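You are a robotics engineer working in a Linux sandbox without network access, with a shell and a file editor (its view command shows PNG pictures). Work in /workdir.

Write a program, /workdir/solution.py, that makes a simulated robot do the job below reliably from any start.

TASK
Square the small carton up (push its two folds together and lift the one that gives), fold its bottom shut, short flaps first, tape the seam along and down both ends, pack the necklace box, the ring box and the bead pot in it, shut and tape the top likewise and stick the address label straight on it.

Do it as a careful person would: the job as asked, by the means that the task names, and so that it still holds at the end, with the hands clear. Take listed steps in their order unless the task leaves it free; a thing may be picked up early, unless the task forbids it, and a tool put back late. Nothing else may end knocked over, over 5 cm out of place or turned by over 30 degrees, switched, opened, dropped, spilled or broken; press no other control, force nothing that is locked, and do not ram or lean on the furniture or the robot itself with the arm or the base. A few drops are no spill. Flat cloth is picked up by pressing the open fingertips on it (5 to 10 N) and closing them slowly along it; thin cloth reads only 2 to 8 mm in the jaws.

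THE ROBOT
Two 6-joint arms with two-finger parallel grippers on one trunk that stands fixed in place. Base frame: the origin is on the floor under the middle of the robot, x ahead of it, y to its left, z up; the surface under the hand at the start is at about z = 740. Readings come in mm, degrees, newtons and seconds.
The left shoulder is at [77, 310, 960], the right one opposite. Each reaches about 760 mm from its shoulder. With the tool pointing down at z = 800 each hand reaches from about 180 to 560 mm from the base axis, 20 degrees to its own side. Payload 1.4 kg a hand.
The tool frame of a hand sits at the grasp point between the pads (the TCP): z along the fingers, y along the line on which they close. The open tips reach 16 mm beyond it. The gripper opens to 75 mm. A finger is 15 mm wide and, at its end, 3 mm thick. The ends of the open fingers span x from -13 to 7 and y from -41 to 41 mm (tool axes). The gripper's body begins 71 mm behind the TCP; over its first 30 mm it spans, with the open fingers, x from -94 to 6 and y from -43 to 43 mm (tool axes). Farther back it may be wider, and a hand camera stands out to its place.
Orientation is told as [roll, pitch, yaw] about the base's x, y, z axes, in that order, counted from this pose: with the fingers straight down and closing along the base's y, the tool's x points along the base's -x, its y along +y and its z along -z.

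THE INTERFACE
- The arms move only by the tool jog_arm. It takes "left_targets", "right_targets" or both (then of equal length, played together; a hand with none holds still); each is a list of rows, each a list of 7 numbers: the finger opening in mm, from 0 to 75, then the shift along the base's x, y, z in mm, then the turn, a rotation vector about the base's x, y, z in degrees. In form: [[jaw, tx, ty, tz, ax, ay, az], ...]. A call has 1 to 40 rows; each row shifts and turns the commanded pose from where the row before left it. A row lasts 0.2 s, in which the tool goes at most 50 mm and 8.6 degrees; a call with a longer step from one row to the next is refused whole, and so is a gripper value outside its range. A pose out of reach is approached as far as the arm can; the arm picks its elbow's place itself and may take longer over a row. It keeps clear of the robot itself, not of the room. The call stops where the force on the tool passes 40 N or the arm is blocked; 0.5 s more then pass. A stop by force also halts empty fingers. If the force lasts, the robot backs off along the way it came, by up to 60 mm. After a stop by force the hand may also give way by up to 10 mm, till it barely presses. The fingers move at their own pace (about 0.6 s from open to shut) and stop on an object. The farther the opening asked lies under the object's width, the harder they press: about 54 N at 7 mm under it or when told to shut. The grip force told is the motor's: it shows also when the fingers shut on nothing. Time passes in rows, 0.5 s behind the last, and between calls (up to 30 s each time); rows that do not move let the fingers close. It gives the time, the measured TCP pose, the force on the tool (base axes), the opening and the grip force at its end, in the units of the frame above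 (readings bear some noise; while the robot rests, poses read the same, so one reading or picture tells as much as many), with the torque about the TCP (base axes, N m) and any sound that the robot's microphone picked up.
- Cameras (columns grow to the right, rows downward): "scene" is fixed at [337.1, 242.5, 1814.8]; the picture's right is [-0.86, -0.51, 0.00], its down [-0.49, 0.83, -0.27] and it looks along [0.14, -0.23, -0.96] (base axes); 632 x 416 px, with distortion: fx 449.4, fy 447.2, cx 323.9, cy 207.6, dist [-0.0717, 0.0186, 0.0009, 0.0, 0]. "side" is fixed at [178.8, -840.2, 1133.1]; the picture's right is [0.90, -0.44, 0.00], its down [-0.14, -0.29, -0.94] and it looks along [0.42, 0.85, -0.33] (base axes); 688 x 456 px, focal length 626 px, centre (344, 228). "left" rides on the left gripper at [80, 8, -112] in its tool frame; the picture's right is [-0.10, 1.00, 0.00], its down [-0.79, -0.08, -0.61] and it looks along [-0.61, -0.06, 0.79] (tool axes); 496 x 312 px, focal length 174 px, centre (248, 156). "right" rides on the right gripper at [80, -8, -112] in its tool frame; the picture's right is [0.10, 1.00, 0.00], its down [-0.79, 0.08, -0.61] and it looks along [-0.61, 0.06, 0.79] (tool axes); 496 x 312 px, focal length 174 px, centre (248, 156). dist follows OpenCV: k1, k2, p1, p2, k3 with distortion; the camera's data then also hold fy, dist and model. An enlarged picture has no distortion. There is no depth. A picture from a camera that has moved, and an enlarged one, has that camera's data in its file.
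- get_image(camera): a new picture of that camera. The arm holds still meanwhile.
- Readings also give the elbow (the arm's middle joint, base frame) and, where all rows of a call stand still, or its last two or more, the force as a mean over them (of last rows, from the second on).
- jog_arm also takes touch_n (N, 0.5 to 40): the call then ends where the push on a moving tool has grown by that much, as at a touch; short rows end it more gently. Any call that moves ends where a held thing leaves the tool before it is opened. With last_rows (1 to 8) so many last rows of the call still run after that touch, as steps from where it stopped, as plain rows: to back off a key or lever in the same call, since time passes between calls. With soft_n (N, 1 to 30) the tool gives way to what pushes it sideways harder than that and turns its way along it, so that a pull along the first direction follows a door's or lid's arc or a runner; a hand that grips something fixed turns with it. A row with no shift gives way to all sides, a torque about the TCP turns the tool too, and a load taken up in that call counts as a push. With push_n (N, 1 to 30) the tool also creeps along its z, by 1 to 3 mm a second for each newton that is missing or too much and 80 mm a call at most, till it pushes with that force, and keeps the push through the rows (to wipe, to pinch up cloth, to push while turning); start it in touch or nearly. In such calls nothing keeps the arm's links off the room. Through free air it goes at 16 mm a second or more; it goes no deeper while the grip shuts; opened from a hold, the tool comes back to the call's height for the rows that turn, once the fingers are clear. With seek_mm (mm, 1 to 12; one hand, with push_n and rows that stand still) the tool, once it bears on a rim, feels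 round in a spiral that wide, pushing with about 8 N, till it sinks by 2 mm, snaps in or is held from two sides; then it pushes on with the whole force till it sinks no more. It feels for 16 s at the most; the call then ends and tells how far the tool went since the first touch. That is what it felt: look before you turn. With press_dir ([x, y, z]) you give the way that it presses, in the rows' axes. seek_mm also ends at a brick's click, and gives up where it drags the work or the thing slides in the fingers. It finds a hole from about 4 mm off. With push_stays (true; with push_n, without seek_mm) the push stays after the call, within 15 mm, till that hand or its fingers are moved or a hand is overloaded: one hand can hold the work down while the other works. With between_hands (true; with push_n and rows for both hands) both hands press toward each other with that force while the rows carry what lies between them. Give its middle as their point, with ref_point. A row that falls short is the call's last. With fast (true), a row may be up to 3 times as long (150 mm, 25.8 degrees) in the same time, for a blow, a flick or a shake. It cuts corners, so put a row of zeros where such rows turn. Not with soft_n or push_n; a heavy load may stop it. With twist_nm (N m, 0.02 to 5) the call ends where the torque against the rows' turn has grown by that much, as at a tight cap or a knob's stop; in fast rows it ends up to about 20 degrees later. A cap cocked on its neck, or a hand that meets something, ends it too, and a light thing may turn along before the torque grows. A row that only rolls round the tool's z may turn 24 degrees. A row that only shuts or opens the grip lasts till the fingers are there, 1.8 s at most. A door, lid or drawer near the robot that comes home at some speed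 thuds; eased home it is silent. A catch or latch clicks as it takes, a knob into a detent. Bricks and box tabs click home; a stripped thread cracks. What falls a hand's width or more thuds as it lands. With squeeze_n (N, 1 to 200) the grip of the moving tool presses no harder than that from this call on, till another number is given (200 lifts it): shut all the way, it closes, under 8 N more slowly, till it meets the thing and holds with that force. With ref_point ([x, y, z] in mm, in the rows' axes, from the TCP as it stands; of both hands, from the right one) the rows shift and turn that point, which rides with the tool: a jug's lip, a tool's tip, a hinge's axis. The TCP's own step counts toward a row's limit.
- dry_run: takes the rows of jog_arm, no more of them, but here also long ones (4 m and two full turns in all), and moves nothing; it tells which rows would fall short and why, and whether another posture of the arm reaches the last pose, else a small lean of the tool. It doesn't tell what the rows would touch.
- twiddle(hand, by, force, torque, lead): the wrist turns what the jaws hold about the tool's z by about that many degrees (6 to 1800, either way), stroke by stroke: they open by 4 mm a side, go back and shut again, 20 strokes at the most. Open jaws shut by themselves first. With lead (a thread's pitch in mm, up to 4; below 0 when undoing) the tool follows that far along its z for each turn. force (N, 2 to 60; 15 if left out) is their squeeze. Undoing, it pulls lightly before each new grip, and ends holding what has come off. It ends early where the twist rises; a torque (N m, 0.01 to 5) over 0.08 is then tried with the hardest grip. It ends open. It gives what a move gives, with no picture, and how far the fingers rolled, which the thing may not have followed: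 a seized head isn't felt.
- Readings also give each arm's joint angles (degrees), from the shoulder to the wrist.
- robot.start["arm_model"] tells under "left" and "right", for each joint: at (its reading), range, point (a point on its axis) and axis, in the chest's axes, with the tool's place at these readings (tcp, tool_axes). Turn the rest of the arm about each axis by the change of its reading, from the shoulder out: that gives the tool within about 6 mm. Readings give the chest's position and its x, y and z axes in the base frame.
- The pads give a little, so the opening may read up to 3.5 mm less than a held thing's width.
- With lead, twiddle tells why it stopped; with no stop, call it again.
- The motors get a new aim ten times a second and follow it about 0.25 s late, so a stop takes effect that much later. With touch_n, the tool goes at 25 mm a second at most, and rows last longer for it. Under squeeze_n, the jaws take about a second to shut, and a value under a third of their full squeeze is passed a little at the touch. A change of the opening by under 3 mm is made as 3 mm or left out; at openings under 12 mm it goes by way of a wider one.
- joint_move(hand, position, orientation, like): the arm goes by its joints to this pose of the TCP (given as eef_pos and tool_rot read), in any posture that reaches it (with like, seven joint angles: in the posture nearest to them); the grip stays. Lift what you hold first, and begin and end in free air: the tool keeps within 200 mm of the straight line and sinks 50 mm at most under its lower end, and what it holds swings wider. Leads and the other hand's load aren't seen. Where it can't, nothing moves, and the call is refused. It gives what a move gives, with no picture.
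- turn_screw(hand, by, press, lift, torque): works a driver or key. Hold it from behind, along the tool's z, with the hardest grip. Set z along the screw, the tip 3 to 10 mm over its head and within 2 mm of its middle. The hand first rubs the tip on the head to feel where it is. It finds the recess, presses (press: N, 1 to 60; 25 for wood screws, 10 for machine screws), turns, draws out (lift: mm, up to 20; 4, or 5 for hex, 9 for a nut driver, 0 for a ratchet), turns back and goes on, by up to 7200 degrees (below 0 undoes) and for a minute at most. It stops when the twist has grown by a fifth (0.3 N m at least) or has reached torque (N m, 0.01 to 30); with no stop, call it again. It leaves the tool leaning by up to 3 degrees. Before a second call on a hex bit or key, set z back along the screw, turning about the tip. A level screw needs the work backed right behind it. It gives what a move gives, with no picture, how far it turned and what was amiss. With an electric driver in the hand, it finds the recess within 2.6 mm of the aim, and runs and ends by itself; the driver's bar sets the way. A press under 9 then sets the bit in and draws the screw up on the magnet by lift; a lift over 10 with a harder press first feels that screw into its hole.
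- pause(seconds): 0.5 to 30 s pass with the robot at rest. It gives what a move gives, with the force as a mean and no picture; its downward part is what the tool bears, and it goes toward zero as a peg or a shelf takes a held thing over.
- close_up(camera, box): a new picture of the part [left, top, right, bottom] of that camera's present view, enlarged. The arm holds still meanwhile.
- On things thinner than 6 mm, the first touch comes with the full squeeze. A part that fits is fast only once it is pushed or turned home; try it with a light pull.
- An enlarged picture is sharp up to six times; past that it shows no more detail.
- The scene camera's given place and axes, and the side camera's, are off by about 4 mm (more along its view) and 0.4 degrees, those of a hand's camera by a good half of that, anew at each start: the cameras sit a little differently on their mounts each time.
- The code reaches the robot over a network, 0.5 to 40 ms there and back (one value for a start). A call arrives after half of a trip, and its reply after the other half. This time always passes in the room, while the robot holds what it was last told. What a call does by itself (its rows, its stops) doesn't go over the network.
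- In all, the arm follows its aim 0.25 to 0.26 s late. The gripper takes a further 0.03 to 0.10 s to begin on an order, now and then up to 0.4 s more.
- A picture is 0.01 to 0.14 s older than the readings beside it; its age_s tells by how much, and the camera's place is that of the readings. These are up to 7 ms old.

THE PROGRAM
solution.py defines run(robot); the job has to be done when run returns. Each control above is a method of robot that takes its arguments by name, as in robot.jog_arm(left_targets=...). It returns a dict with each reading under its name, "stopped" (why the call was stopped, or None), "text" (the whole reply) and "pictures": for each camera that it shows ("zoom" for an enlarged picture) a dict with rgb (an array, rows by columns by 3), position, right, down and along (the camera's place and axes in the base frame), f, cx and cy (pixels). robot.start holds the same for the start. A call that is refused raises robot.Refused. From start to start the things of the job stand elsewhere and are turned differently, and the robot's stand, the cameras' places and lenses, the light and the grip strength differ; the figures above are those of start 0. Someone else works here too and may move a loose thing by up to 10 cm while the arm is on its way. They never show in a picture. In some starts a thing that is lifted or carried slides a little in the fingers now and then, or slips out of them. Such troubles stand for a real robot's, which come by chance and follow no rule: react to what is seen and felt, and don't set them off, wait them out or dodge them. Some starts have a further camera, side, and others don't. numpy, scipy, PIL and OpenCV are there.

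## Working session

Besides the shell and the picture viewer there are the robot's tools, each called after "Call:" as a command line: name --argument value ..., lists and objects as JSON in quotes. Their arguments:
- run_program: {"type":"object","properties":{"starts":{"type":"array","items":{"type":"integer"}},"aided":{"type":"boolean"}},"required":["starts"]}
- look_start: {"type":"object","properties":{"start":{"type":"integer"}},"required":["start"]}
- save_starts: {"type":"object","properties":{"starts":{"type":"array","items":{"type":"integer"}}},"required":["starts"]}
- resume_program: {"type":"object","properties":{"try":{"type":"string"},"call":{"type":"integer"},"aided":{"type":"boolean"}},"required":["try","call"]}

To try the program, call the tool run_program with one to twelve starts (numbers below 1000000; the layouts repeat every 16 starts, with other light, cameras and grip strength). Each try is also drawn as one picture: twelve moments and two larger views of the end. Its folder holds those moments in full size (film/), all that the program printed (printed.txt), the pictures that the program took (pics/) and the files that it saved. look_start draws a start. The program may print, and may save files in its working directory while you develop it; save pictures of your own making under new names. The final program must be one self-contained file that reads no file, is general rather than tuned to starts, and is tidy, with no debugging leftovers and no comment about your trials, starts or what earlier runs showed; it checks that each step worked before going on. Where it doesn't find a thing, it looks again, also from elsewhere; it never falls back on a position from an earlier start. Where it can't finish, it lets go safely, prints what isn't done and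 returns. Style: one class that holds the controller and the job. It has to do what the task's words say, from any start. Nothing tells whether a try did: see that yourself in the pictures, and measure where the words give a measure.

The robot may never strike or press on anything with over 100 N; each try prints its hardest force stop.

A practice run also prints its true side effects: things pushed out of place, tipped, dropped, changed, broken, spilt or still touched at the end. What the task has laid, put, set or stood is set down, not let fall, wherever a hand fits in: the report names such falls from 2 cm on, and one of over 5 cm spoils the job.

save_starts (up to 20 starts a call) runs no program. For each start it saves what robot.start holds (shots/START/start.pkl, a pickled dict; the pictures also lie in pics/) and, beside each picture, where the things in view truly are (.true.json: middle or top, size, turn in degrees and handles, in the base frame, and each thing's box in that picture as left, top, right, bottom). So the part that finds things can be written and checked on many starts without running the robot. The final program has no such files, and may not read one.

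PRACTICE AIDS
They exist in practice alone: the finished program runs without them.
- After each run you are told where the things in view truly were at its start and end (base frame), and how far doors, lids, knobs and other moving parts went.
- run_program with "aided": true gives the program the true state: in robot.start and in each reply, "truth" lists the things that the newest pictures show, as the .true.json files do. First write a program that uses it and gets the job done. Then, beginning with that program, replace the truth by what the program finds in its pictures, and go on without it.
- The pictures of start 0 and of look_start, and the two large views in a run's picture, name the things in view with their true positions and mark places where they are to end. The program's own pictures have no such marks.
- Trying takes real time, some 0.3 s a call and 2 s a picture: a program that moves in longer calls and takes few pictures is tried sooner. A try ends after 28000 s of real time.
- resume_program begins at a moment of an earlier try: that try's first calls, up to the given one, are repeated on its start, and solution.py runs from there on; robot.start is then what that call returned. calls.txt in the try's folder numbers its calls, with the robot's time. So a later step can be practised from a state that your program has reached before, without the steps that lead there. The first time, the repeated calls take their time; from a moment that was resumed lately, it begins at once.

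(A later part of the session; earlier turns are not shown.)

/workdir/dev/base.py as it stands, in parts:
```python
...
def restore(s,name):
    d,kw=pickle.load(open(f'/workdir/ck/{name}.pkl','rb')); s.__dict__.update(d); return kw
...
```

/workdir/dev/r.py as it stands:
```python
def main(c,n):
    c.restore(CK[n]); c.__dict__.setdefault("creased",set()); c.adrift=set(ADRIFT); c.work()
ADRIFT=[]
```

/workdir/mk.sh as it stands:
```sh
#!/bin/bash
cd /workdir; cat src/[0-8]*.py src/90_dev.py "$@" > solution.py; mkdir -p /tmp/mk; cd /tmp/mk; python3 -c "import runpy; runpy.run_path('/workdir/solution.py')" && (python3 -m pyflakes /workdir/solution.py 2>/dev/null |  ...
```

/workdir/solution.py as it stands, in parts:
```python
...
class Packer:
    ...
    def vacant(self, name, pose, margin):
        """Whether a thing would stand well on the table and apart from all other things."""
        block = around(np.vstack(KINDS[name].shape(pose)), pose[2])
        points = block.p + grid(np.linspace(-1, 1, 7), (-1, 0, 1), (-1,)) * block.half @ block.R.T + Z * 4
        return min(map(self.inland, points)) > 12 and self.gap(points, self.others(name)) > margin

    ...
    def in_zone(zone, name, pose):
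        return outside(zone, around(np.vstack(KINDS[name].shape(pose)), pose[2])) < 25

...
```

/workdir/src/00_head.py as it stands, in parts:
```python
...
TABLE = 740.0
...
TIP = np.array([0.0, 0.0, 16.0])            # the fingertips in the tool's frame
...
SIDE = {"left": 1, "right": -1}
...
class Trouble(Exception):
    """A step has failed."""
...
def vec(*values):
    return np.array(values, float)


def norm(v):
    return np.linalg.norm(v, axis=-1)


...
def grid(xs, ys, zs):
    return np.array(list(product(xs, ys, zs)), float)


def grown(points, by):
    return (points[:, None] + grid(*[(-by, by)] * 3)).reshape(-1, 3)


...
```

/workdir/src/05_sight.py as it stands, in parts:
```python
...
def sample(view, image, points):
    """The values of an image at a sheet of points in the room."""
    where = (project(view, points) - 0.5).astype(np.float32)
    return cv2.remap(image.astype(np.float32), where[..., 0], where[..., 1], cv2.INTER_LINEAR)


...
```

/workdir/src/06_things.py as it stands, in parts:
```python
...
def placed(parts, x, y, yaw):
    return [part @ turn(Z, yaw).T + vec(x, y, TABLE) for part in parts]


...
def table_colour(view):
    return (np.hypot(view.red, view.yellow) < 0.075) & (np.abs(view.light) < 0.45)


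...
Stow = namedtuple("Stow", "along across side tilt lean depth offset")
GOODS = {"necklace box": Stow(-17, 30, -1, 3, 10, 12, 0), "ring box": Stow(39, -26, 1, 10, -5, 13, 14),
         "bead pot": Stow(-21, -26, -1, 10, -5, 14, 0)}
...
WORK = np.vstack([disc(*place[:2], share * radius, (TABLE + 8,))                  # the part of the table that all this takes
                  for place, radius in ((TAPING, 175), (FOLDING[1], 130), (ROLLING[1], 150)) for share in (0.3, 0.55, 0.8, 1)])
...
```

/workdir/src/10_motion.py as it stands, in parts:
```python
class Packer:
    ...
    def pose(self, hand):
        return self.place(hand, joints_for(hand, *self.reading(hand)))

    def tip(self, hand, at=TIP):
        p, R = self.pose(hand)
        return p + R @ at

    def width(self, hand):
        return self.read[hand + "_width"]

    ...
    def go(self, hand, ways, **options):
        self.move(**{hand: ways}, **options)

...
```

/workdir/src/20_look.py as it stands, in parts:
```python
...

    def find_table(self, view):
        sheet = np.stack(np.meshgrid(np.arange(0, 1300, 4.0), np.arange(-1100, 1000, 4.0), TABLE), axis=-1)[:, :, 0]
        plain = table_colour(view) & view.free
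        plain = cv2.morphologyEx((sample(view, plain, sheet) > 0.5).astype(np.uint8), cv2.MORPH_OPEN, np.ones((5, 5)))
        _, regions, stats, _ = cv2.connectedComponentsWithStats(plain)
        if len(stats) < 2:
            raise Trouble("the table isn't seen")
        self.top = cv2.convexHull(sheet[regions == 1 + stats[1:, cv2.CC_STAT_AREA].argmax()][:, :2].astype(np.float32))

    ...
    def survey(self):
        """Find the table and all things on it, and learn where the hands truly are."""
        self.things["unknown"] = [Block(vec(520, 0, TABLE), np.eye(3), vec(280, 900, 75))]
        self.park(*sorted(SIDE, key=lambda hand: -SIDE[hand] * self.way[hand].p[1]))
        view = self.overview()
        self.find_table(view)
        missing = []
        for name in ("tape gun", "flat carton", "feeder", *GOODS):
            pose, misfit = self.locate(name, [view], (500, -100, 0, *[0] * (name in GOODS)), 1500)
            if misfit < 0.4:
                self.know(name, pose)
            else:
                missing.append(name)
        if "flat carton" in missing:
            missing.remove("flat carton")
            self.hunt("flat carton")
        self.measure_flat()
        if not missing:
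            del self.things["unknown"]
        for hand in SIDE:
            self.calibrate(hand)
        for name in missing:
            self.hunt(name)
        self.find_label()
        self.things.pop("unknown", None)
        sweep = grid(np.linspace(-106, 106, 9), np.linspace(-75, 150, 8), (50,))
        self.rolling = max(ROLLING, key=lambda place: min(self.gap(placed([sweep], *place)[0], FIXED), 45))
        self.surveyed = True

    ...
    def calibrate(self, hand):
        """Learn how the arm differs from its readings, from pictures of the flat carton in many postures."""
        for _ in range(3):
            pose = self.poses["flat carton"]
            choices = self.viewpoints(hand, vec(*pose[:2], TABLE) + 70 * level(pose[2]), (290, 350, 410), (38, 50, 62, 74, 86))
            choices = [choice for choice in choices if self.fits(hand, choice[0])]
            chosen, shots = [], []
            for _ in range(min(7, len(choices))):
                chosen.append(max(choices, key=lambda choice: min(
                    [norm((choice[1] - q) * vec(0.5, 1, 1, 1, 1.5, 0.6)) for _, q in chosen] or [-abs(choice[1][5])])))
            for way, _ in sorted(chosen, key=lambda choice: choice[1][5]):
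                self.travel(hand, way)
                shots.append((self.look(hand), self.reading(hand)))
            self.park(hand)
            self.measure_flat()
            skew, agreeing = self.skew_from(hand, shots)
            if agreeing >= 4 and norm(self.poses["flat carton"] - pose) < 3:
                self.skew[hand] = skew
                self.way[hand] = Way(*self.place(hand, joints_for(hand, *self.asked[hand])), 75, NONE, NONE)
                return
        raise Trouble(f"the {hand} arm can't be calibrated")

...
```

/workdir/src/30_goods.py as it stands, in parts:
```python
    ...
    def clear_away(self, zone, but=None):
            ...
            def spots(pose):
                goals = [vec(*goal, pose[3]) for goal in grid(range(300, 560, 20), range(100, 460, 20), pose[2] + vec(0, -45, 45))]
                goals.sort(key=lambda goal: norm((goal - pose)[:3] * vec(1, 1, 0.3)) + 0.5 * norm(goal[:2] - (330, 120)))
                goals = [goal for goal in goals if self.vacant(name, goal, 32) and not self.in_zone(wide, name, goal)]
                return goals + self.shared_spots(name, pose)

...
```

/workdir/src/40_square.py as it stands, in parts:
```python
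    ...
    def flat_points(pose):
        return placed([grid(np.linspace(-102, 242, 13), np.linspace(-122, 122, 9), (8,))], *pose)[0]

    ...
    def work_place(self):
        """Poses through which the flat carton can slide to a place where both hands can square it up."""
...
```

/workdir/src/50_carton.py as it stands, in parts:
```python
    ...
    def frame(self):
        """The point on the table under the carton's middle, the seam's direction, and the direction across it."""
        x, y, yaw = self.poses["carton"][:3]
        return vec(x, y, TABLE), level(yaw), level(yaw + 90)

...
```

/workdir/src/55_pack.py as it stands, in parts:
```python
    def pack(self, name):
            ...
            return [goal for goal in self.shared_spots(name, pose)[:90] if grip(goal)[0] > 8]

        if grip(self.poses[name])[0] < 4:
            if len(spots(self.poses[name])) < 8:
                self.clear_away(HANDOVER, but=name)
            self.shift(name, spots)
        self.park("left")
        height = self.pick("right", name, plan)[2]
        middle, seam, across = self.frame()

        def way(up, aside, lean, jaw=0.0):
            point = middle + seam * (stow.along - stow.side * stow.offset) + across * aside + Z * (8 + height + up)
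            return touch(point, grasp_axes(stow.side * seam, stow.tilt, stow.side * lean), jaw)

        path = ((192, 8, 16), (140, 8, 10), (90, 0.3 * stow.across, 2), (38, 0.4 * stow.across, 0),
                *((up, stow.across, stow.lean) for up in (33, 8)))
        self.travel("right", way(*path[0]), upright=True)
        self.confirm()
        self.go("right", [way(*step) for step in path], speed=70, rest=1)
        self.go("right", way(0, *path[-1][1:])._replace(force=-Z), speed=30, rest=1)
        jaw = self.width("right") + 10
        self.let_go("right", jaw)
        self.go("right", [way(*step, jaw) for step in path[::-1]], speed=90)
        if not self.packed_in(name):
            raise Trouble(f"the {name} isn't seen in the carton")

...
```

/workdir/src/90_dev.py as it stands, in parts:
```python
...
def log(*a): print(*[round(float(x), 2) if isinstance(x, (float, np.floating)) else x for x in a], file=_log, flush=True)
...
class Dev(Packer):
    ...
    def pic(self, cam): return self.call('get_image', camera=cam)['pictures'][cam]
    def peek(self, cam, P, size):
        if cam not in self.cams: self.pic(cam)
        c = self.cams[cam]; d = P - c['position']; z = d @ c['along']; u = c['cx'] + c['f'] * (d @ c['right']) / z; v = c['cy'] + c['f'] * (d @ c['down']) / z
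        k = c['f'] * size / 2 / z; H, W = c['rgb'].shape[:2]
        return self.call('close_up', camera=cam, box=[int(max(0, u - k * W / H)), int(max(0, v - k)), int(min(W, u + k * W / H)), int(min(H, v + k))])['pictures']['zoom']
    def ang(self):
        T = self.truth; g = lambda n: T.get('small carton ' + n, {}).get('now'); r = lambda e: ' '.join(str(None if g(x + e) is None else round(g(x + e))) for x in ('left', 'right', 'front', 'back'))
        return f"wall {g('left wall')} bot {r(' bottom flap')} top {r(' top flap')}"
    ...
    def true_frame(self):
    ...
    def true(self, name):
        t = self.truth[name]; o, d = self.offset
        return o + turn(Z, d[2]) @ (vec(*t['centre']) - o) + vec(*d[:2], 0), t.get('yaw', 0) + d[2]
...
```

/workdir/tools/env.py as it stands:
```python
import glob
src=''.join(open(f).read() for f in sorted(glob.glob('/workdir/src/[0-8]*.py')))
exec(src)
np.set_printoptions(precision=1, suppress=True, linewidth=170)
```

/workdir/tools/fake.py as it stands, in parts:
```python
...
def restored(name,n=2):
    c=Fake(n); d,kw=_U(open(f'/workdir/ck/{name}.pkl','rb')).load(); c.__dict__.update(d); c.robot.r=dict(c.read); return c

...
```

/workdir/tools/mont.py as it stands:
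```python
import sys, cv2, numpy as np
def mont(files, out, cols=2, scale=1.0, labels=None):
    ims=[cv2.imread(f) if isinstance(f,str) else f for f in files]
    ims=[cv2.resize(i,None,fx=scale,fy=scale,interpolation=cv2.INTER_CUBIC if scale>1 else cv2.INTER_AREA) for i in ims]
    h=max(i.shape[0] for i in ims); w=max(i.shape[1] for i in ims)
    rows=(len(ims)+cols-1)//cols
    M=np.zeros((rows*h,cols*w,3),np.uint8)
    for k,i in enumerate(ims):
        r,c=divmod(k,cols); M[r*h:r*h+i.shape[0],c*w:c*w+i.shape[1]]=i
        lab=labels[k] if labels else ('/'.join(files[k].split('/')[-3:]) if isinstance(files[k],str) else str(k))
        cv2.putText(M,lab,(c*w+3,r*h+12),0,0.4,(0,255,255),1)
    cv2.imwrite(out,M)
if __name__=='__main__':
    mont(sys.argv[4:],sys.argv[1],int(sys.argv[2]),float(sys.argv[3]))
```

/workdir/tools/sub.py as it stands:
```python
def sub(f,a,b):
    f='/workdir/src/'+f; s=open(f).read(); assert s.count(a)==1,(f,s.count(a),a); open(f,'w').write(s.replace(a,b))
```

```bash
cd /workdir; cat > dev/q31.py <<'EOF'
exec(open('/workdir/tools/fake.py').read())
c=restored('132_79_172',15); print(c.poses); print(c.top[:,0].round().tolist())
path=c.work_place(); goal=path[-1]; print(goal)
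zone = [c.flat_points(pose) for pose in path[::2]] + placed([grid((-190, -150, -110), range(-80, 81, 20), (8,))], *goal)
zone=np.vstack([*zone,WORK]); wide=grown(zone,6); name='necklace box'; pose=c.poses[name]
goals=[vec(*goal, pose[3]) for goal in grid(range(300, 560, 20), range(100, 460, 20), pose[2] + vec(0, -45, 45))]
a=[g for g in goals if c.vacant(name,g,32)]; b=[g for g in a if not c.in_zone(wide,name,g)]
print(len(goals),len(a),len(b)); print(np.array(b)[:20])
EOF
python3 dev/q31.py; sed -n 318,331p runs/132_start69/calls.txt
```

```text
{'feeder': array([622.6, 196.3,  10.9]), 'flat carton': array([416.9, -92.6, -91.7]), 'label': array([587.7, 184.6,  11.5]), 'tape gun': array([ 500.4, -560.4,   25.6]), 'bead pot': array([340. , 120. ,  -7.2,   0. ]), 'ring box': array([400., 200., -27.,   0.]), 'necklace box': array([460. ,  60. ,  -0.1,   0. ])}
[[1036.0, 280.0], [1032.0, 424.0], [1024.0, 436.0], [984.0, 488.0], [976.0, 496.0], [940.0, 496.0], [900.0, 480.0], [332.0, 248.0], [304.0, 236.0], [296.0, 232.0], [296.0, -376.0], [300.0, -792.0], [396.0, -792.0], [456.0, -768.0], [564.0, -724.0], [848.0, -608.0], [936.0, -572.0], [952.0, -564.0], [1036.0, 16.0]]
[ 460. -140.  -84.]
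702 3 0
[]
318 780.1 s get_image
319 780.9 s jog_arm
320 782.0 s jog_arm
321 782.9 s jog_arm
322 783.8 s jog_arm
323 783.8 s get_image
324 785.2 s jog_arm
325 788.3 s jog_arm
326 789.2 s jog_arm
327 795.3 s jog_arm
328 795.3 s close_up
329 799.5 s jog_arm
330 800.6 s jog_arm
331 801.9 s jog_arm
```

View /workdir/runs/132_start79/film.png

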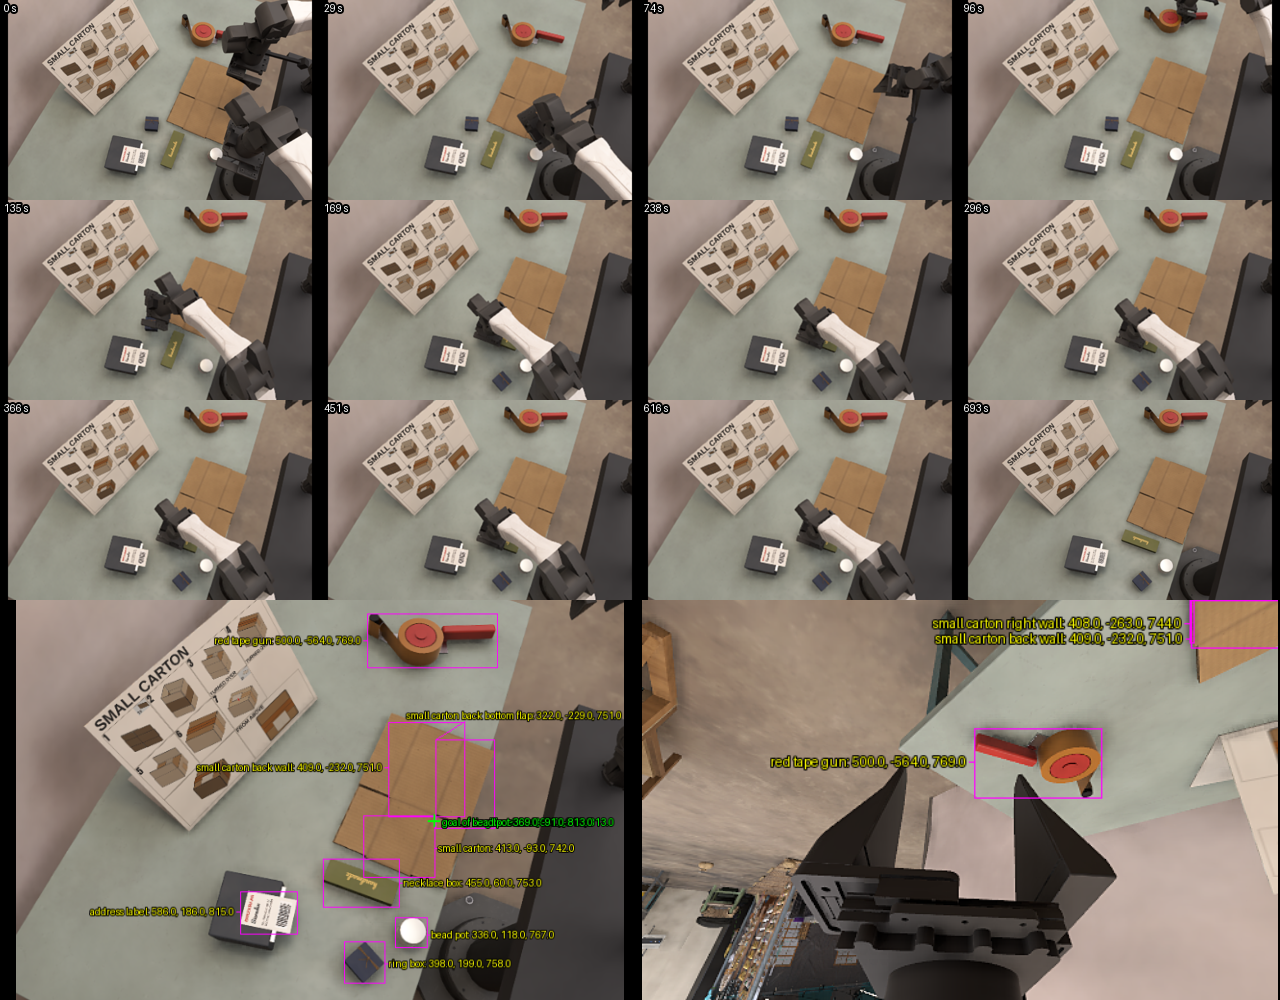

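```bash
cd /workdir; python3 - <<'EOF'
exec(open('/workdir/tools/sub.py').read())
sub('20_look.py','''    def find_table(self, view):
        sheet = np.stack(np.meshgrid(np.arange(0, 1300, 4.0), np.arange(-1100, 1000, 4.0), TABLE), axis=-1)[:, :, 0]
        plain = table_colour(view) & view.free
        plain = cv2.morphologyEx((sample(view, plain, sheet) > 0.5).astype(np.uint8), cv2.MORPH_OPEN, np.ones((5, 5)))
''','''    def find_table(self, *views):
        sheet = np.stack(np.meshgrid(np.arange(0, 1300, 4.0), np.arange(-1100, 1000, 4.0), TABLE), axis=-1)[:, :, 0]
        plain = np.any([(sample(view, table_colour(view) & view.free, sheet) > 0.5) & (norm(sheet - view.p) < 4 * (view.p[2] - TABLE) / 2)
                        for view in views], axis=0)
        plain = cv2.morphologyEx(plain.astype(np.uint8), cv2.MORPH_OPEN, np.ones((5, 5)))
''')
sub('20_look.py','4 * (view.p[2] - TABLE) / 2','2 * (view.p[2] - TABLE)')
sub('20_look.py','''            self.calibrate(hand)
        for name in missing:''','''            self.calibrate(hand)
        self.find_table(view, *map(self.look, SIDE))
        for name in missing:''')
sub('30_goods.py','''                goals = [goal for goal in goals if self.vacant(name, goal, 32) and not self.in_zone(wide, name, goal)]
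''','''                goals = [goal for goal in goals if self.vacant(name, goal, 15) and not self.in_zone(wide, name, goal)]
                goals.sort(key=lambda goal: not self.vacant(name, goal, 32))
''')
EOF
cat > dev/x.py <<'EOF'
def main(c,n):
    rd=dict(c.read); c.restore('132_69_298'); c.read.update({k:v for k,v in rd.items() if k.startswith(('left','right','time'))})
    o,s,f=c.frame(); M=np.column_stack([s,f,Z])
    log(c.poses['carton'], (c.tip('right')-o)@M, c.pose('right')[1].T@M, c.read['right_ft_force'], c.width('right'))
    c.pic('scene'); c.peek('scene', o+Z*100, 380); c.pic('right')
    try: c.pic('side'); c.peek('side', o+Z*100, 380)
    except Exception: pass
    t=c.truth.get('necklace box'); log(t); log((c.true('necklace box')[0]-o)@M if c.offset else None); log(c.true_frame(), c.ang())
EOF
./mk.sh dev/x.py
```

```text
built
```

Call:
resume_program --try "132_start69" --call 330 --aided true

```text
start 69: the program ran to its end; ended at 801 s after 5 calls; force stops 0; side effects: order carton left top is still touched; order chain box is still touched; picture: runs/133_start69/film.png
truly, at the start (base frame, mm): small carton middle [419.0, -54.0, 742.0], turned -90.0 degrees; necklace box middle [346.0, 379.0, 753.0], turned -2.0 degrees; small carton inside top [374.0, -54.0, 813.0], turned -90.0 degrees; ring box middle [310.0, 114.0, 758.0], turned -62.0 degrees; bead pot middle [350.0, 215.0, 767.0], turned -30.0 degrees; address label middle [458.0, 208.0, 815.0], turned -103.0 degrees; small carton left bottom flap middle [336.0, -24.0, 748.0], turned to 0.0 degrees (shut 90.0, open 0.0); small carton front bottom flap middle [333.0, -54.0, 742.0], turned to 0.0 degrees (shut 90.0, open 0.0); small carton left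 wall middle [419.0, -24.0, 748.0], turned to 2.0 degrees (shut 90.0, open 0.0); small carton back bottom flap middle [333.0, -194.0, 751.0], turned to 0.0 degrees (shut 90.0, open 0.0); small carton back wall middle [419.0, -194.0, 751.0], turned to 178.0 degrees (shut 90.0, open 0.0); small carton left top flap middle [501.0, -24.0, 748.0], turned to 0.0 degrees (shut 90.0, open 0.0); label feeder middle [495.0, 199.0, 777.0], turned -103.0 degrees; small carton front top flap middle [505.0, -54.0, 742.0], turned to 0.0 degrees (shut 90.0, open 0.0); small carton back top flap middle [506.0, -194.0, 751.0], turned to 0.0 degrees (shut 90.0, open 0.0)
truly, at the end (base frame, mm): small carton middle [541.0, -135.0, 793.0], turned -56.0 degrees; necklace box middle [494.0, -133.0, 787.0], turned -57.0 degrees; small carton inside top [481.0, -176.0, 748.0], turned -56.0 degrees; ring box middle [310.0, 114.0, 758.0], turned -62.0 degrees; bead pot middle [350.0, 215.0, 767.0], turned -30.0 degrees; address label middle [458.0, 208.0, 815.0], turned -103.0 degrees; small carton front bottom flap middle [511.0, -156.0, 742.0], turned to 90.2 degrees (shut 90.0, open 0.0); small carton left bottom flap middle [445.0, -122.0, 746.0], turned to 89.9 degrees (shut 90.0, open 0.0); small carton left wall middle [425.0, -92.0, 792.0], turned to 89.0 degrees (shut 90.0, open 0.0); small carton back bottom flap middle [453.0, -198.0, 742.0], turned to 90.2 degrees (shut 90.0, open 0.0); small carton front top flap middle [543.0, -133.0, 879.0], turned to -5.8 degrees (shut 90.0, open 0.0); small carton back wall middle [423.0, -218.0, 793.0], turned to 91.0 degrees (shut 90.0, open 0.0); small carton left top flap middle [424.0, -92.0, 875.0], turned to -0.3 degrees (shut 90.0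, open 0.0); small carton right bottom flap middle [519.0, -232.0, 747.0], turned to 89.9 degrees (shut 90.0, open 0.0); small carton right wall middle [539.0, -261.0, 794.0], turned to 89.0 degrees (shut 90.0, open 0.0); small carton back top flap middle [423.0, -217.0, 879.0], turned to 1.3 degrees (shut 90.0, open 0.0)
truly, parts that move: small carton left bottom flap turns from 90 (shut) to 0 (open) degrees: 0 at the start, 0 to 135.5 on the way, 89.9 at the end; small carton front bottom flap turns from 90 (shut) to 0 (open) degrees: 0 at the start, -1.3 to 90.3 on the way, 90.2 at the end; small carton left wall turns from 90 (shut) to 0 (open) degrees: 2 at the start, 2 to 135 on the way, 89 at the end; small carton back bottom flap turns from 90 (shut) to 0 (open) degrees: 0 at the start, -22.6 to 90.3 on the way, 90.2 at the end; small carton back wall turns from 90 (shut) to 0 (open) degrees: 178 at the start, 45 to 178 on the way, 91 at the end; small carton left top flap turns from 90 (shut) to 0 (open) degrees: 0 at the start, -0.3 to 0 on the way, -0.3 at the end; small carton front top flap turns from 90 (shut) to 0 (open) degrees: 0 at the start, -24 to 2.7 on the way, -5.8 at the end; small carton back top flap turns from 90 (shut) to 0 (open) degrees: 0 at the start, 0 to 1.8 on the way, 1.3 at the end
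```

```bash
cd /workdir; cut -c1-400 runs/133_start69/log.txt; python3 tools/mont.py /tmp/m.png 2 1 $(ls runs/133_start69/pics/*.png | tail -4)
```

```text
[ 483.9 -184.3  -56.1    0.     1.9    0.     0.     0.    -3.    90. ] [-26.4  32.8  42.9] [[-1.  -0.   0.1]
 [ 0.   1.   0.2]
 [-0.1  0.2 -1. ]] [-0.5, -0.8, 6.9] 43.0
{'name': 'necklace box', 'centre': [494.0, -133.0, 787.0], 'size': [140.0, 44.0, 26.0], 'yaw': -57.0, 'tilt': 12, 'foot_top_z': [766.0, 808.0], 'n': 303}
None
(array([ 481.8, -176.4,  793.1]), array([ 0.6, -0.8,  0. ]), array([-0.,  0.,  1.])) wall 89.0 bot 90 90 90 90 top 0 None -6 1
END cpu 0.06
```

View /tmp/m.png

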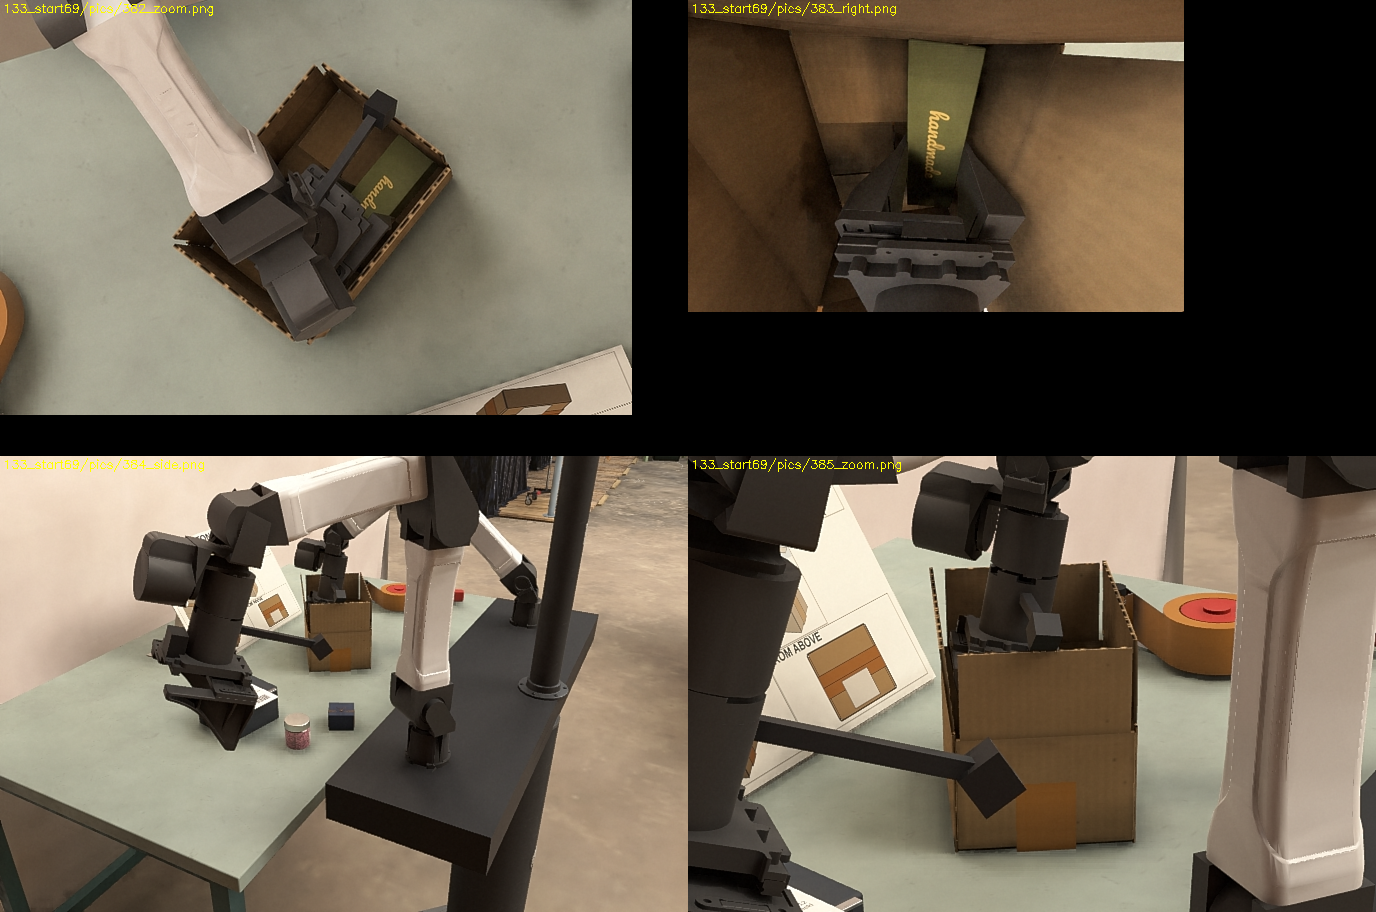

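```bash
cd /workdir; python3 - <<'EOF'
exec(open('/workdir/tools/sub.py').read())
sub('55_pack.py','''        middle, seam, across = self.frame()

        def way(up, aside, lean, jaw=0.0):
            point = middle + seam * (stow.along - stow.side * stow.offset) + across * aside + Z * (8 + height + up)
''','''        middle, seam, across = self.frame()
        along = stow.along - stow.side * stow.offset

        def way(up, aside, lean, jaw=0.0):
            point = middle + seam * along + across * aside + Z * (8 + height + up)
''')
sub('55_pack.py','''        self.go("right", [way(*step) for step in path], speed=70, rest=1)
        self.go("right", way(0, *path[-1][1:])._replace(force=-Z), speed=30, rest=1)
''','''        for _ in range(3):
            self.go("right", [way(*step) for step in path[2:]] if _ else [way(*step) for step in path], speed=70, rest=1)
            self.go("right", way(0, *path[-1][1:])._replace(force=-Z), speed=30, rest=1)
            miss = self.tip("right") - self.way["right"].p - self.way["right"].R @ TIP; log('down', along, miss @ np.column_stack([seam, across, Z]), self.read['right_ft_force'])
            if miss[2] < 9:
                break
            self.go("right", [way(*step) for step in path[:1:-1]], speed=70)
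            along -= 6 * np.sign(miss @ seam)           # the hand sits on a flap's edge, and its fingers swing to that side
        else:
            raise Trouble(f"the {name} doesn't get down to the carton's floor")
''')
sub('06_things.py','Stow(-17, 30','Stow(-10, 30')
EOF
cat > dev/a.py <<'EOF'
CK={'69':'132_69_298'}
STOP[0]='fold'
EOF
./mk.sh dev/r.py dev/a.py
```

```text
built
```

Call:
resume_program --try "132_start69" --call 298

```text
start 69: the program ran to its end; ended at 939 s after 104 calls; force stops 0; side effects: none; picture: runs/134_start69/film.png
truly, at the start (base frame, mm): small carton middle [419.0, -54.0, 742.0], turned -90.0 degrees; necklace box middle [346.0, 379.0, 753.0], turned -2.0 degrees; small carton inside top [374.0, -54.0, 813.0], turned -90.0 degrees; ring box middle [310.0, 114.0, 758.0], turned -62.0 degrees; bead pot middle [350.0, 215.0, 767.0], turned -30.0 degrees; address label middle [458.0, 208.0, 815.0], turned -103.0 degrees; small carton left bottom flap middle [336.0, -24.0, 748.0], turned to 0.0 degrees (shut 90.0, open 0.0); small carton front bottom flap middle [333.0, -54.0, 742.0], turned to 0.0 degrees (shut 90.0, open 0.0); small carton left wall middle [419.0, -24.0, 748.0], turned to 2.0 degrees (shut 90.0, open 0.0); small carton back bottom flap middle [333.0, -194.0, 751.0], turned to 0.0 degrees (shut 90.0, open 0.0); small carton back wall middle [419.0, -194.0, 751.0], turned to 178.0 degrees (shut 90.0, open 0.0); small carton left top flap middle [501.0, -24.0, 748.0], turned to 0.0 degrees (shut 90.0, open 0.0); label feeder middle [495.0, 199.0, 777.0], turned -103.0 degrees; small carton front top flap middle [505.0, -54.0, 742.0], turned to 0.0 degrees (shut 90.0, open 0.0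); small carton back top flap middle [506.0, -194.0, 751.0], turned to 0.0 degrees (shut 90.0, open 0.0)
truly, at the end (base frame, mm): small carton middle [532.0, -132.0, 792.0], turned -56.0 degrees; necklace box middle [502.0, -150.0, 760.0], turned -55.0 degrees; small carton inside top [473.0, -172.0, 748.0], turned -56.0 degrees; ring box middle [474.0, -214.0, 765.0], turned 124.0 degrees; bead pot middle [443.0, -170.0, 774.0], turned 116.0 degrees; address label middle [458.0, 208.0, 815.0], turned -103.0 degrees; red tape gun middle [447.0, -568.0, 769.0], turned 24.0 degrees; small carton back top flap middle [415.0, -214.0, 879.0], turned to 1.0 degrees (shut 90.0, open 0.0); small carton back wall middle [415.0, -215.0, 792.0], turned to 91.0 degrees (shut 90.0, open 0.0); small carton right top flap middle [531.0, -258.0, 875.0], turned to 0.0 degrees (shut 90.0, open 0.0)
truly, parts that move: small carton left bottom flap turns from 90 (shut) to 0 (open) degrees: 0 at the start, 0 to 135.5 on the way, 89.8 at the end; small carton front bottom flap turns from 90 (shut) to 0 (open) degrees: 0 at the start, -1.3 to 90.3 on the way, 90.2 at the end; small carton left wall turns from 90 (shut) to 0 (open) degrees: 2 at the start, 2 to 135 on the way, 89 at the end; small carton back bottom flap turns from 90 (shut) to 0 (open) degrees: 0 at the start, -22.6 to 90.3 on the way, 90.2 at the end; small carton back wall turns from 90 (shut) to 0 (open) degrees: 178 at the start, 45 to 178 on the way, 91 at the end; small carton left top flap turns from 90 (shut) to 0 (open) degrees: 0 at the start, -1.8 to 0 on the way, -1.5 at the end; small carton front top flap turns from 90 (shut) to 0 (open) degrees: 0 at the start, -24 to 2.7 on the way, -8 at the end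; small carton back top flap turns from 90 (shut) to 0 (open) degrees: 0 at the start, 0 to 1.8 on the way, 1 at the end
```

```bash
cd /workdir; cut -c1-200 runs/134_start69/log.txt
```

```text
STEP #298 740s pack the necklace box
seen necklace box [337.2 371.2  -2.    0. ] 0.03
seen necklace box [337.7 370.7  -2.    0. ] 0.04
seen necklace box [363.7  -1.4  28.8   0. ] 0.04
seen necklace box [363.9  -0.5  29.    0. ] 0.04
confirm 0
down -10 [-3.8 -1.6 -0.9] [-2.1, -0.5, 3.4]
inside necklace box [-10.8  29.6  -0.2] 0.0 0.15
   m#335 0.06 [ 479 -175  -55    0    1    0    0    0   -3   90]  wall None bot None None None None top None None None None
STEP #336 808s pack the ring box
seen ring box [308.9 105.5  28.6   0. ] 0.17
seen ring box [311.3 104.   28.5   0. ] 0.16
confirm 0
down 25 [-2.4  2.4  2.7] [-1.1, -0.2, 0.6]
inside ring box [ 35.4 -28.8  -0.3] 0.0 0.11
   m#356 0.06 [ 476 -178  -54    0    1    0    0    0   -3   90]  wall None bot None None None None top None None None None
STEP #357 846s pack the bead pot
seen bead pot [343.3 206.8   3.8   0. ] 0.2
seen bead pot [344.3 208.  -10.    0. ] 0.41
seen bead pot [381.4  37.8  -4.7   0. ] 0.11
seen bead pot [457.2 -23.7 -22.9   0. ] 0.1
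seen bead pot [455.2 -22.3  -0.6   0. ] 0.09
seen bead pot [455.4 -21.8  -8.    0. ] 0.14
confirm 0
down -21 [-1.6 -0.6 -0.3] [0.0, 0.6, -1.3]
inside bead pot [-13.3 -28.4 -45.3] 0.0 0.04
   m#401 0.06 [ 474 -180  -56    0    1    0    0    0   -3   90]  wall None bot None None None None top None None None None
STEP #402 938s fold the top's right flap
END cpu 27.12
```

```bash
cd /workdir; ls; wc -l src/*; cat mk.sh; ls runs | tail -5
```

```text
__pycache__
ck
dev
last.sh
lg.sh
log.txt
mk.sh
old
pics
pics.sh
res.sh
runs
shots
solution.py
src
start0
tools
view
   210 src/00_head.py
    99 src/05_sight.py
   133 src/06_things.py
   243 src/10_motion.py
   271 src/20_look.py
   117 src/30_goods.py
   144 src/40_square.py
   211 src/50_carton.py
    77 src/55_pack.py
   180 src/60_tape.py
   114 src/70_label.py
   102 src/80_job.py
   114 src/90_dev.py
  2015 total
#!/bin/bash
cd /workdir; cat src/[0-8]*.py src/90_dev.py "$@" > solution.py; mkdir -p /tmp/mk; cd /tmp/mk; python3 -c "import runpy; runpy.run_path('/workdir/solution.py')" && (python3 -m pyflakes /workdir/solution.py 2>/dev/null | grep -i undefined; echo built)
132_start77
132_start78
132_start79
133_start69
134_start69
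```

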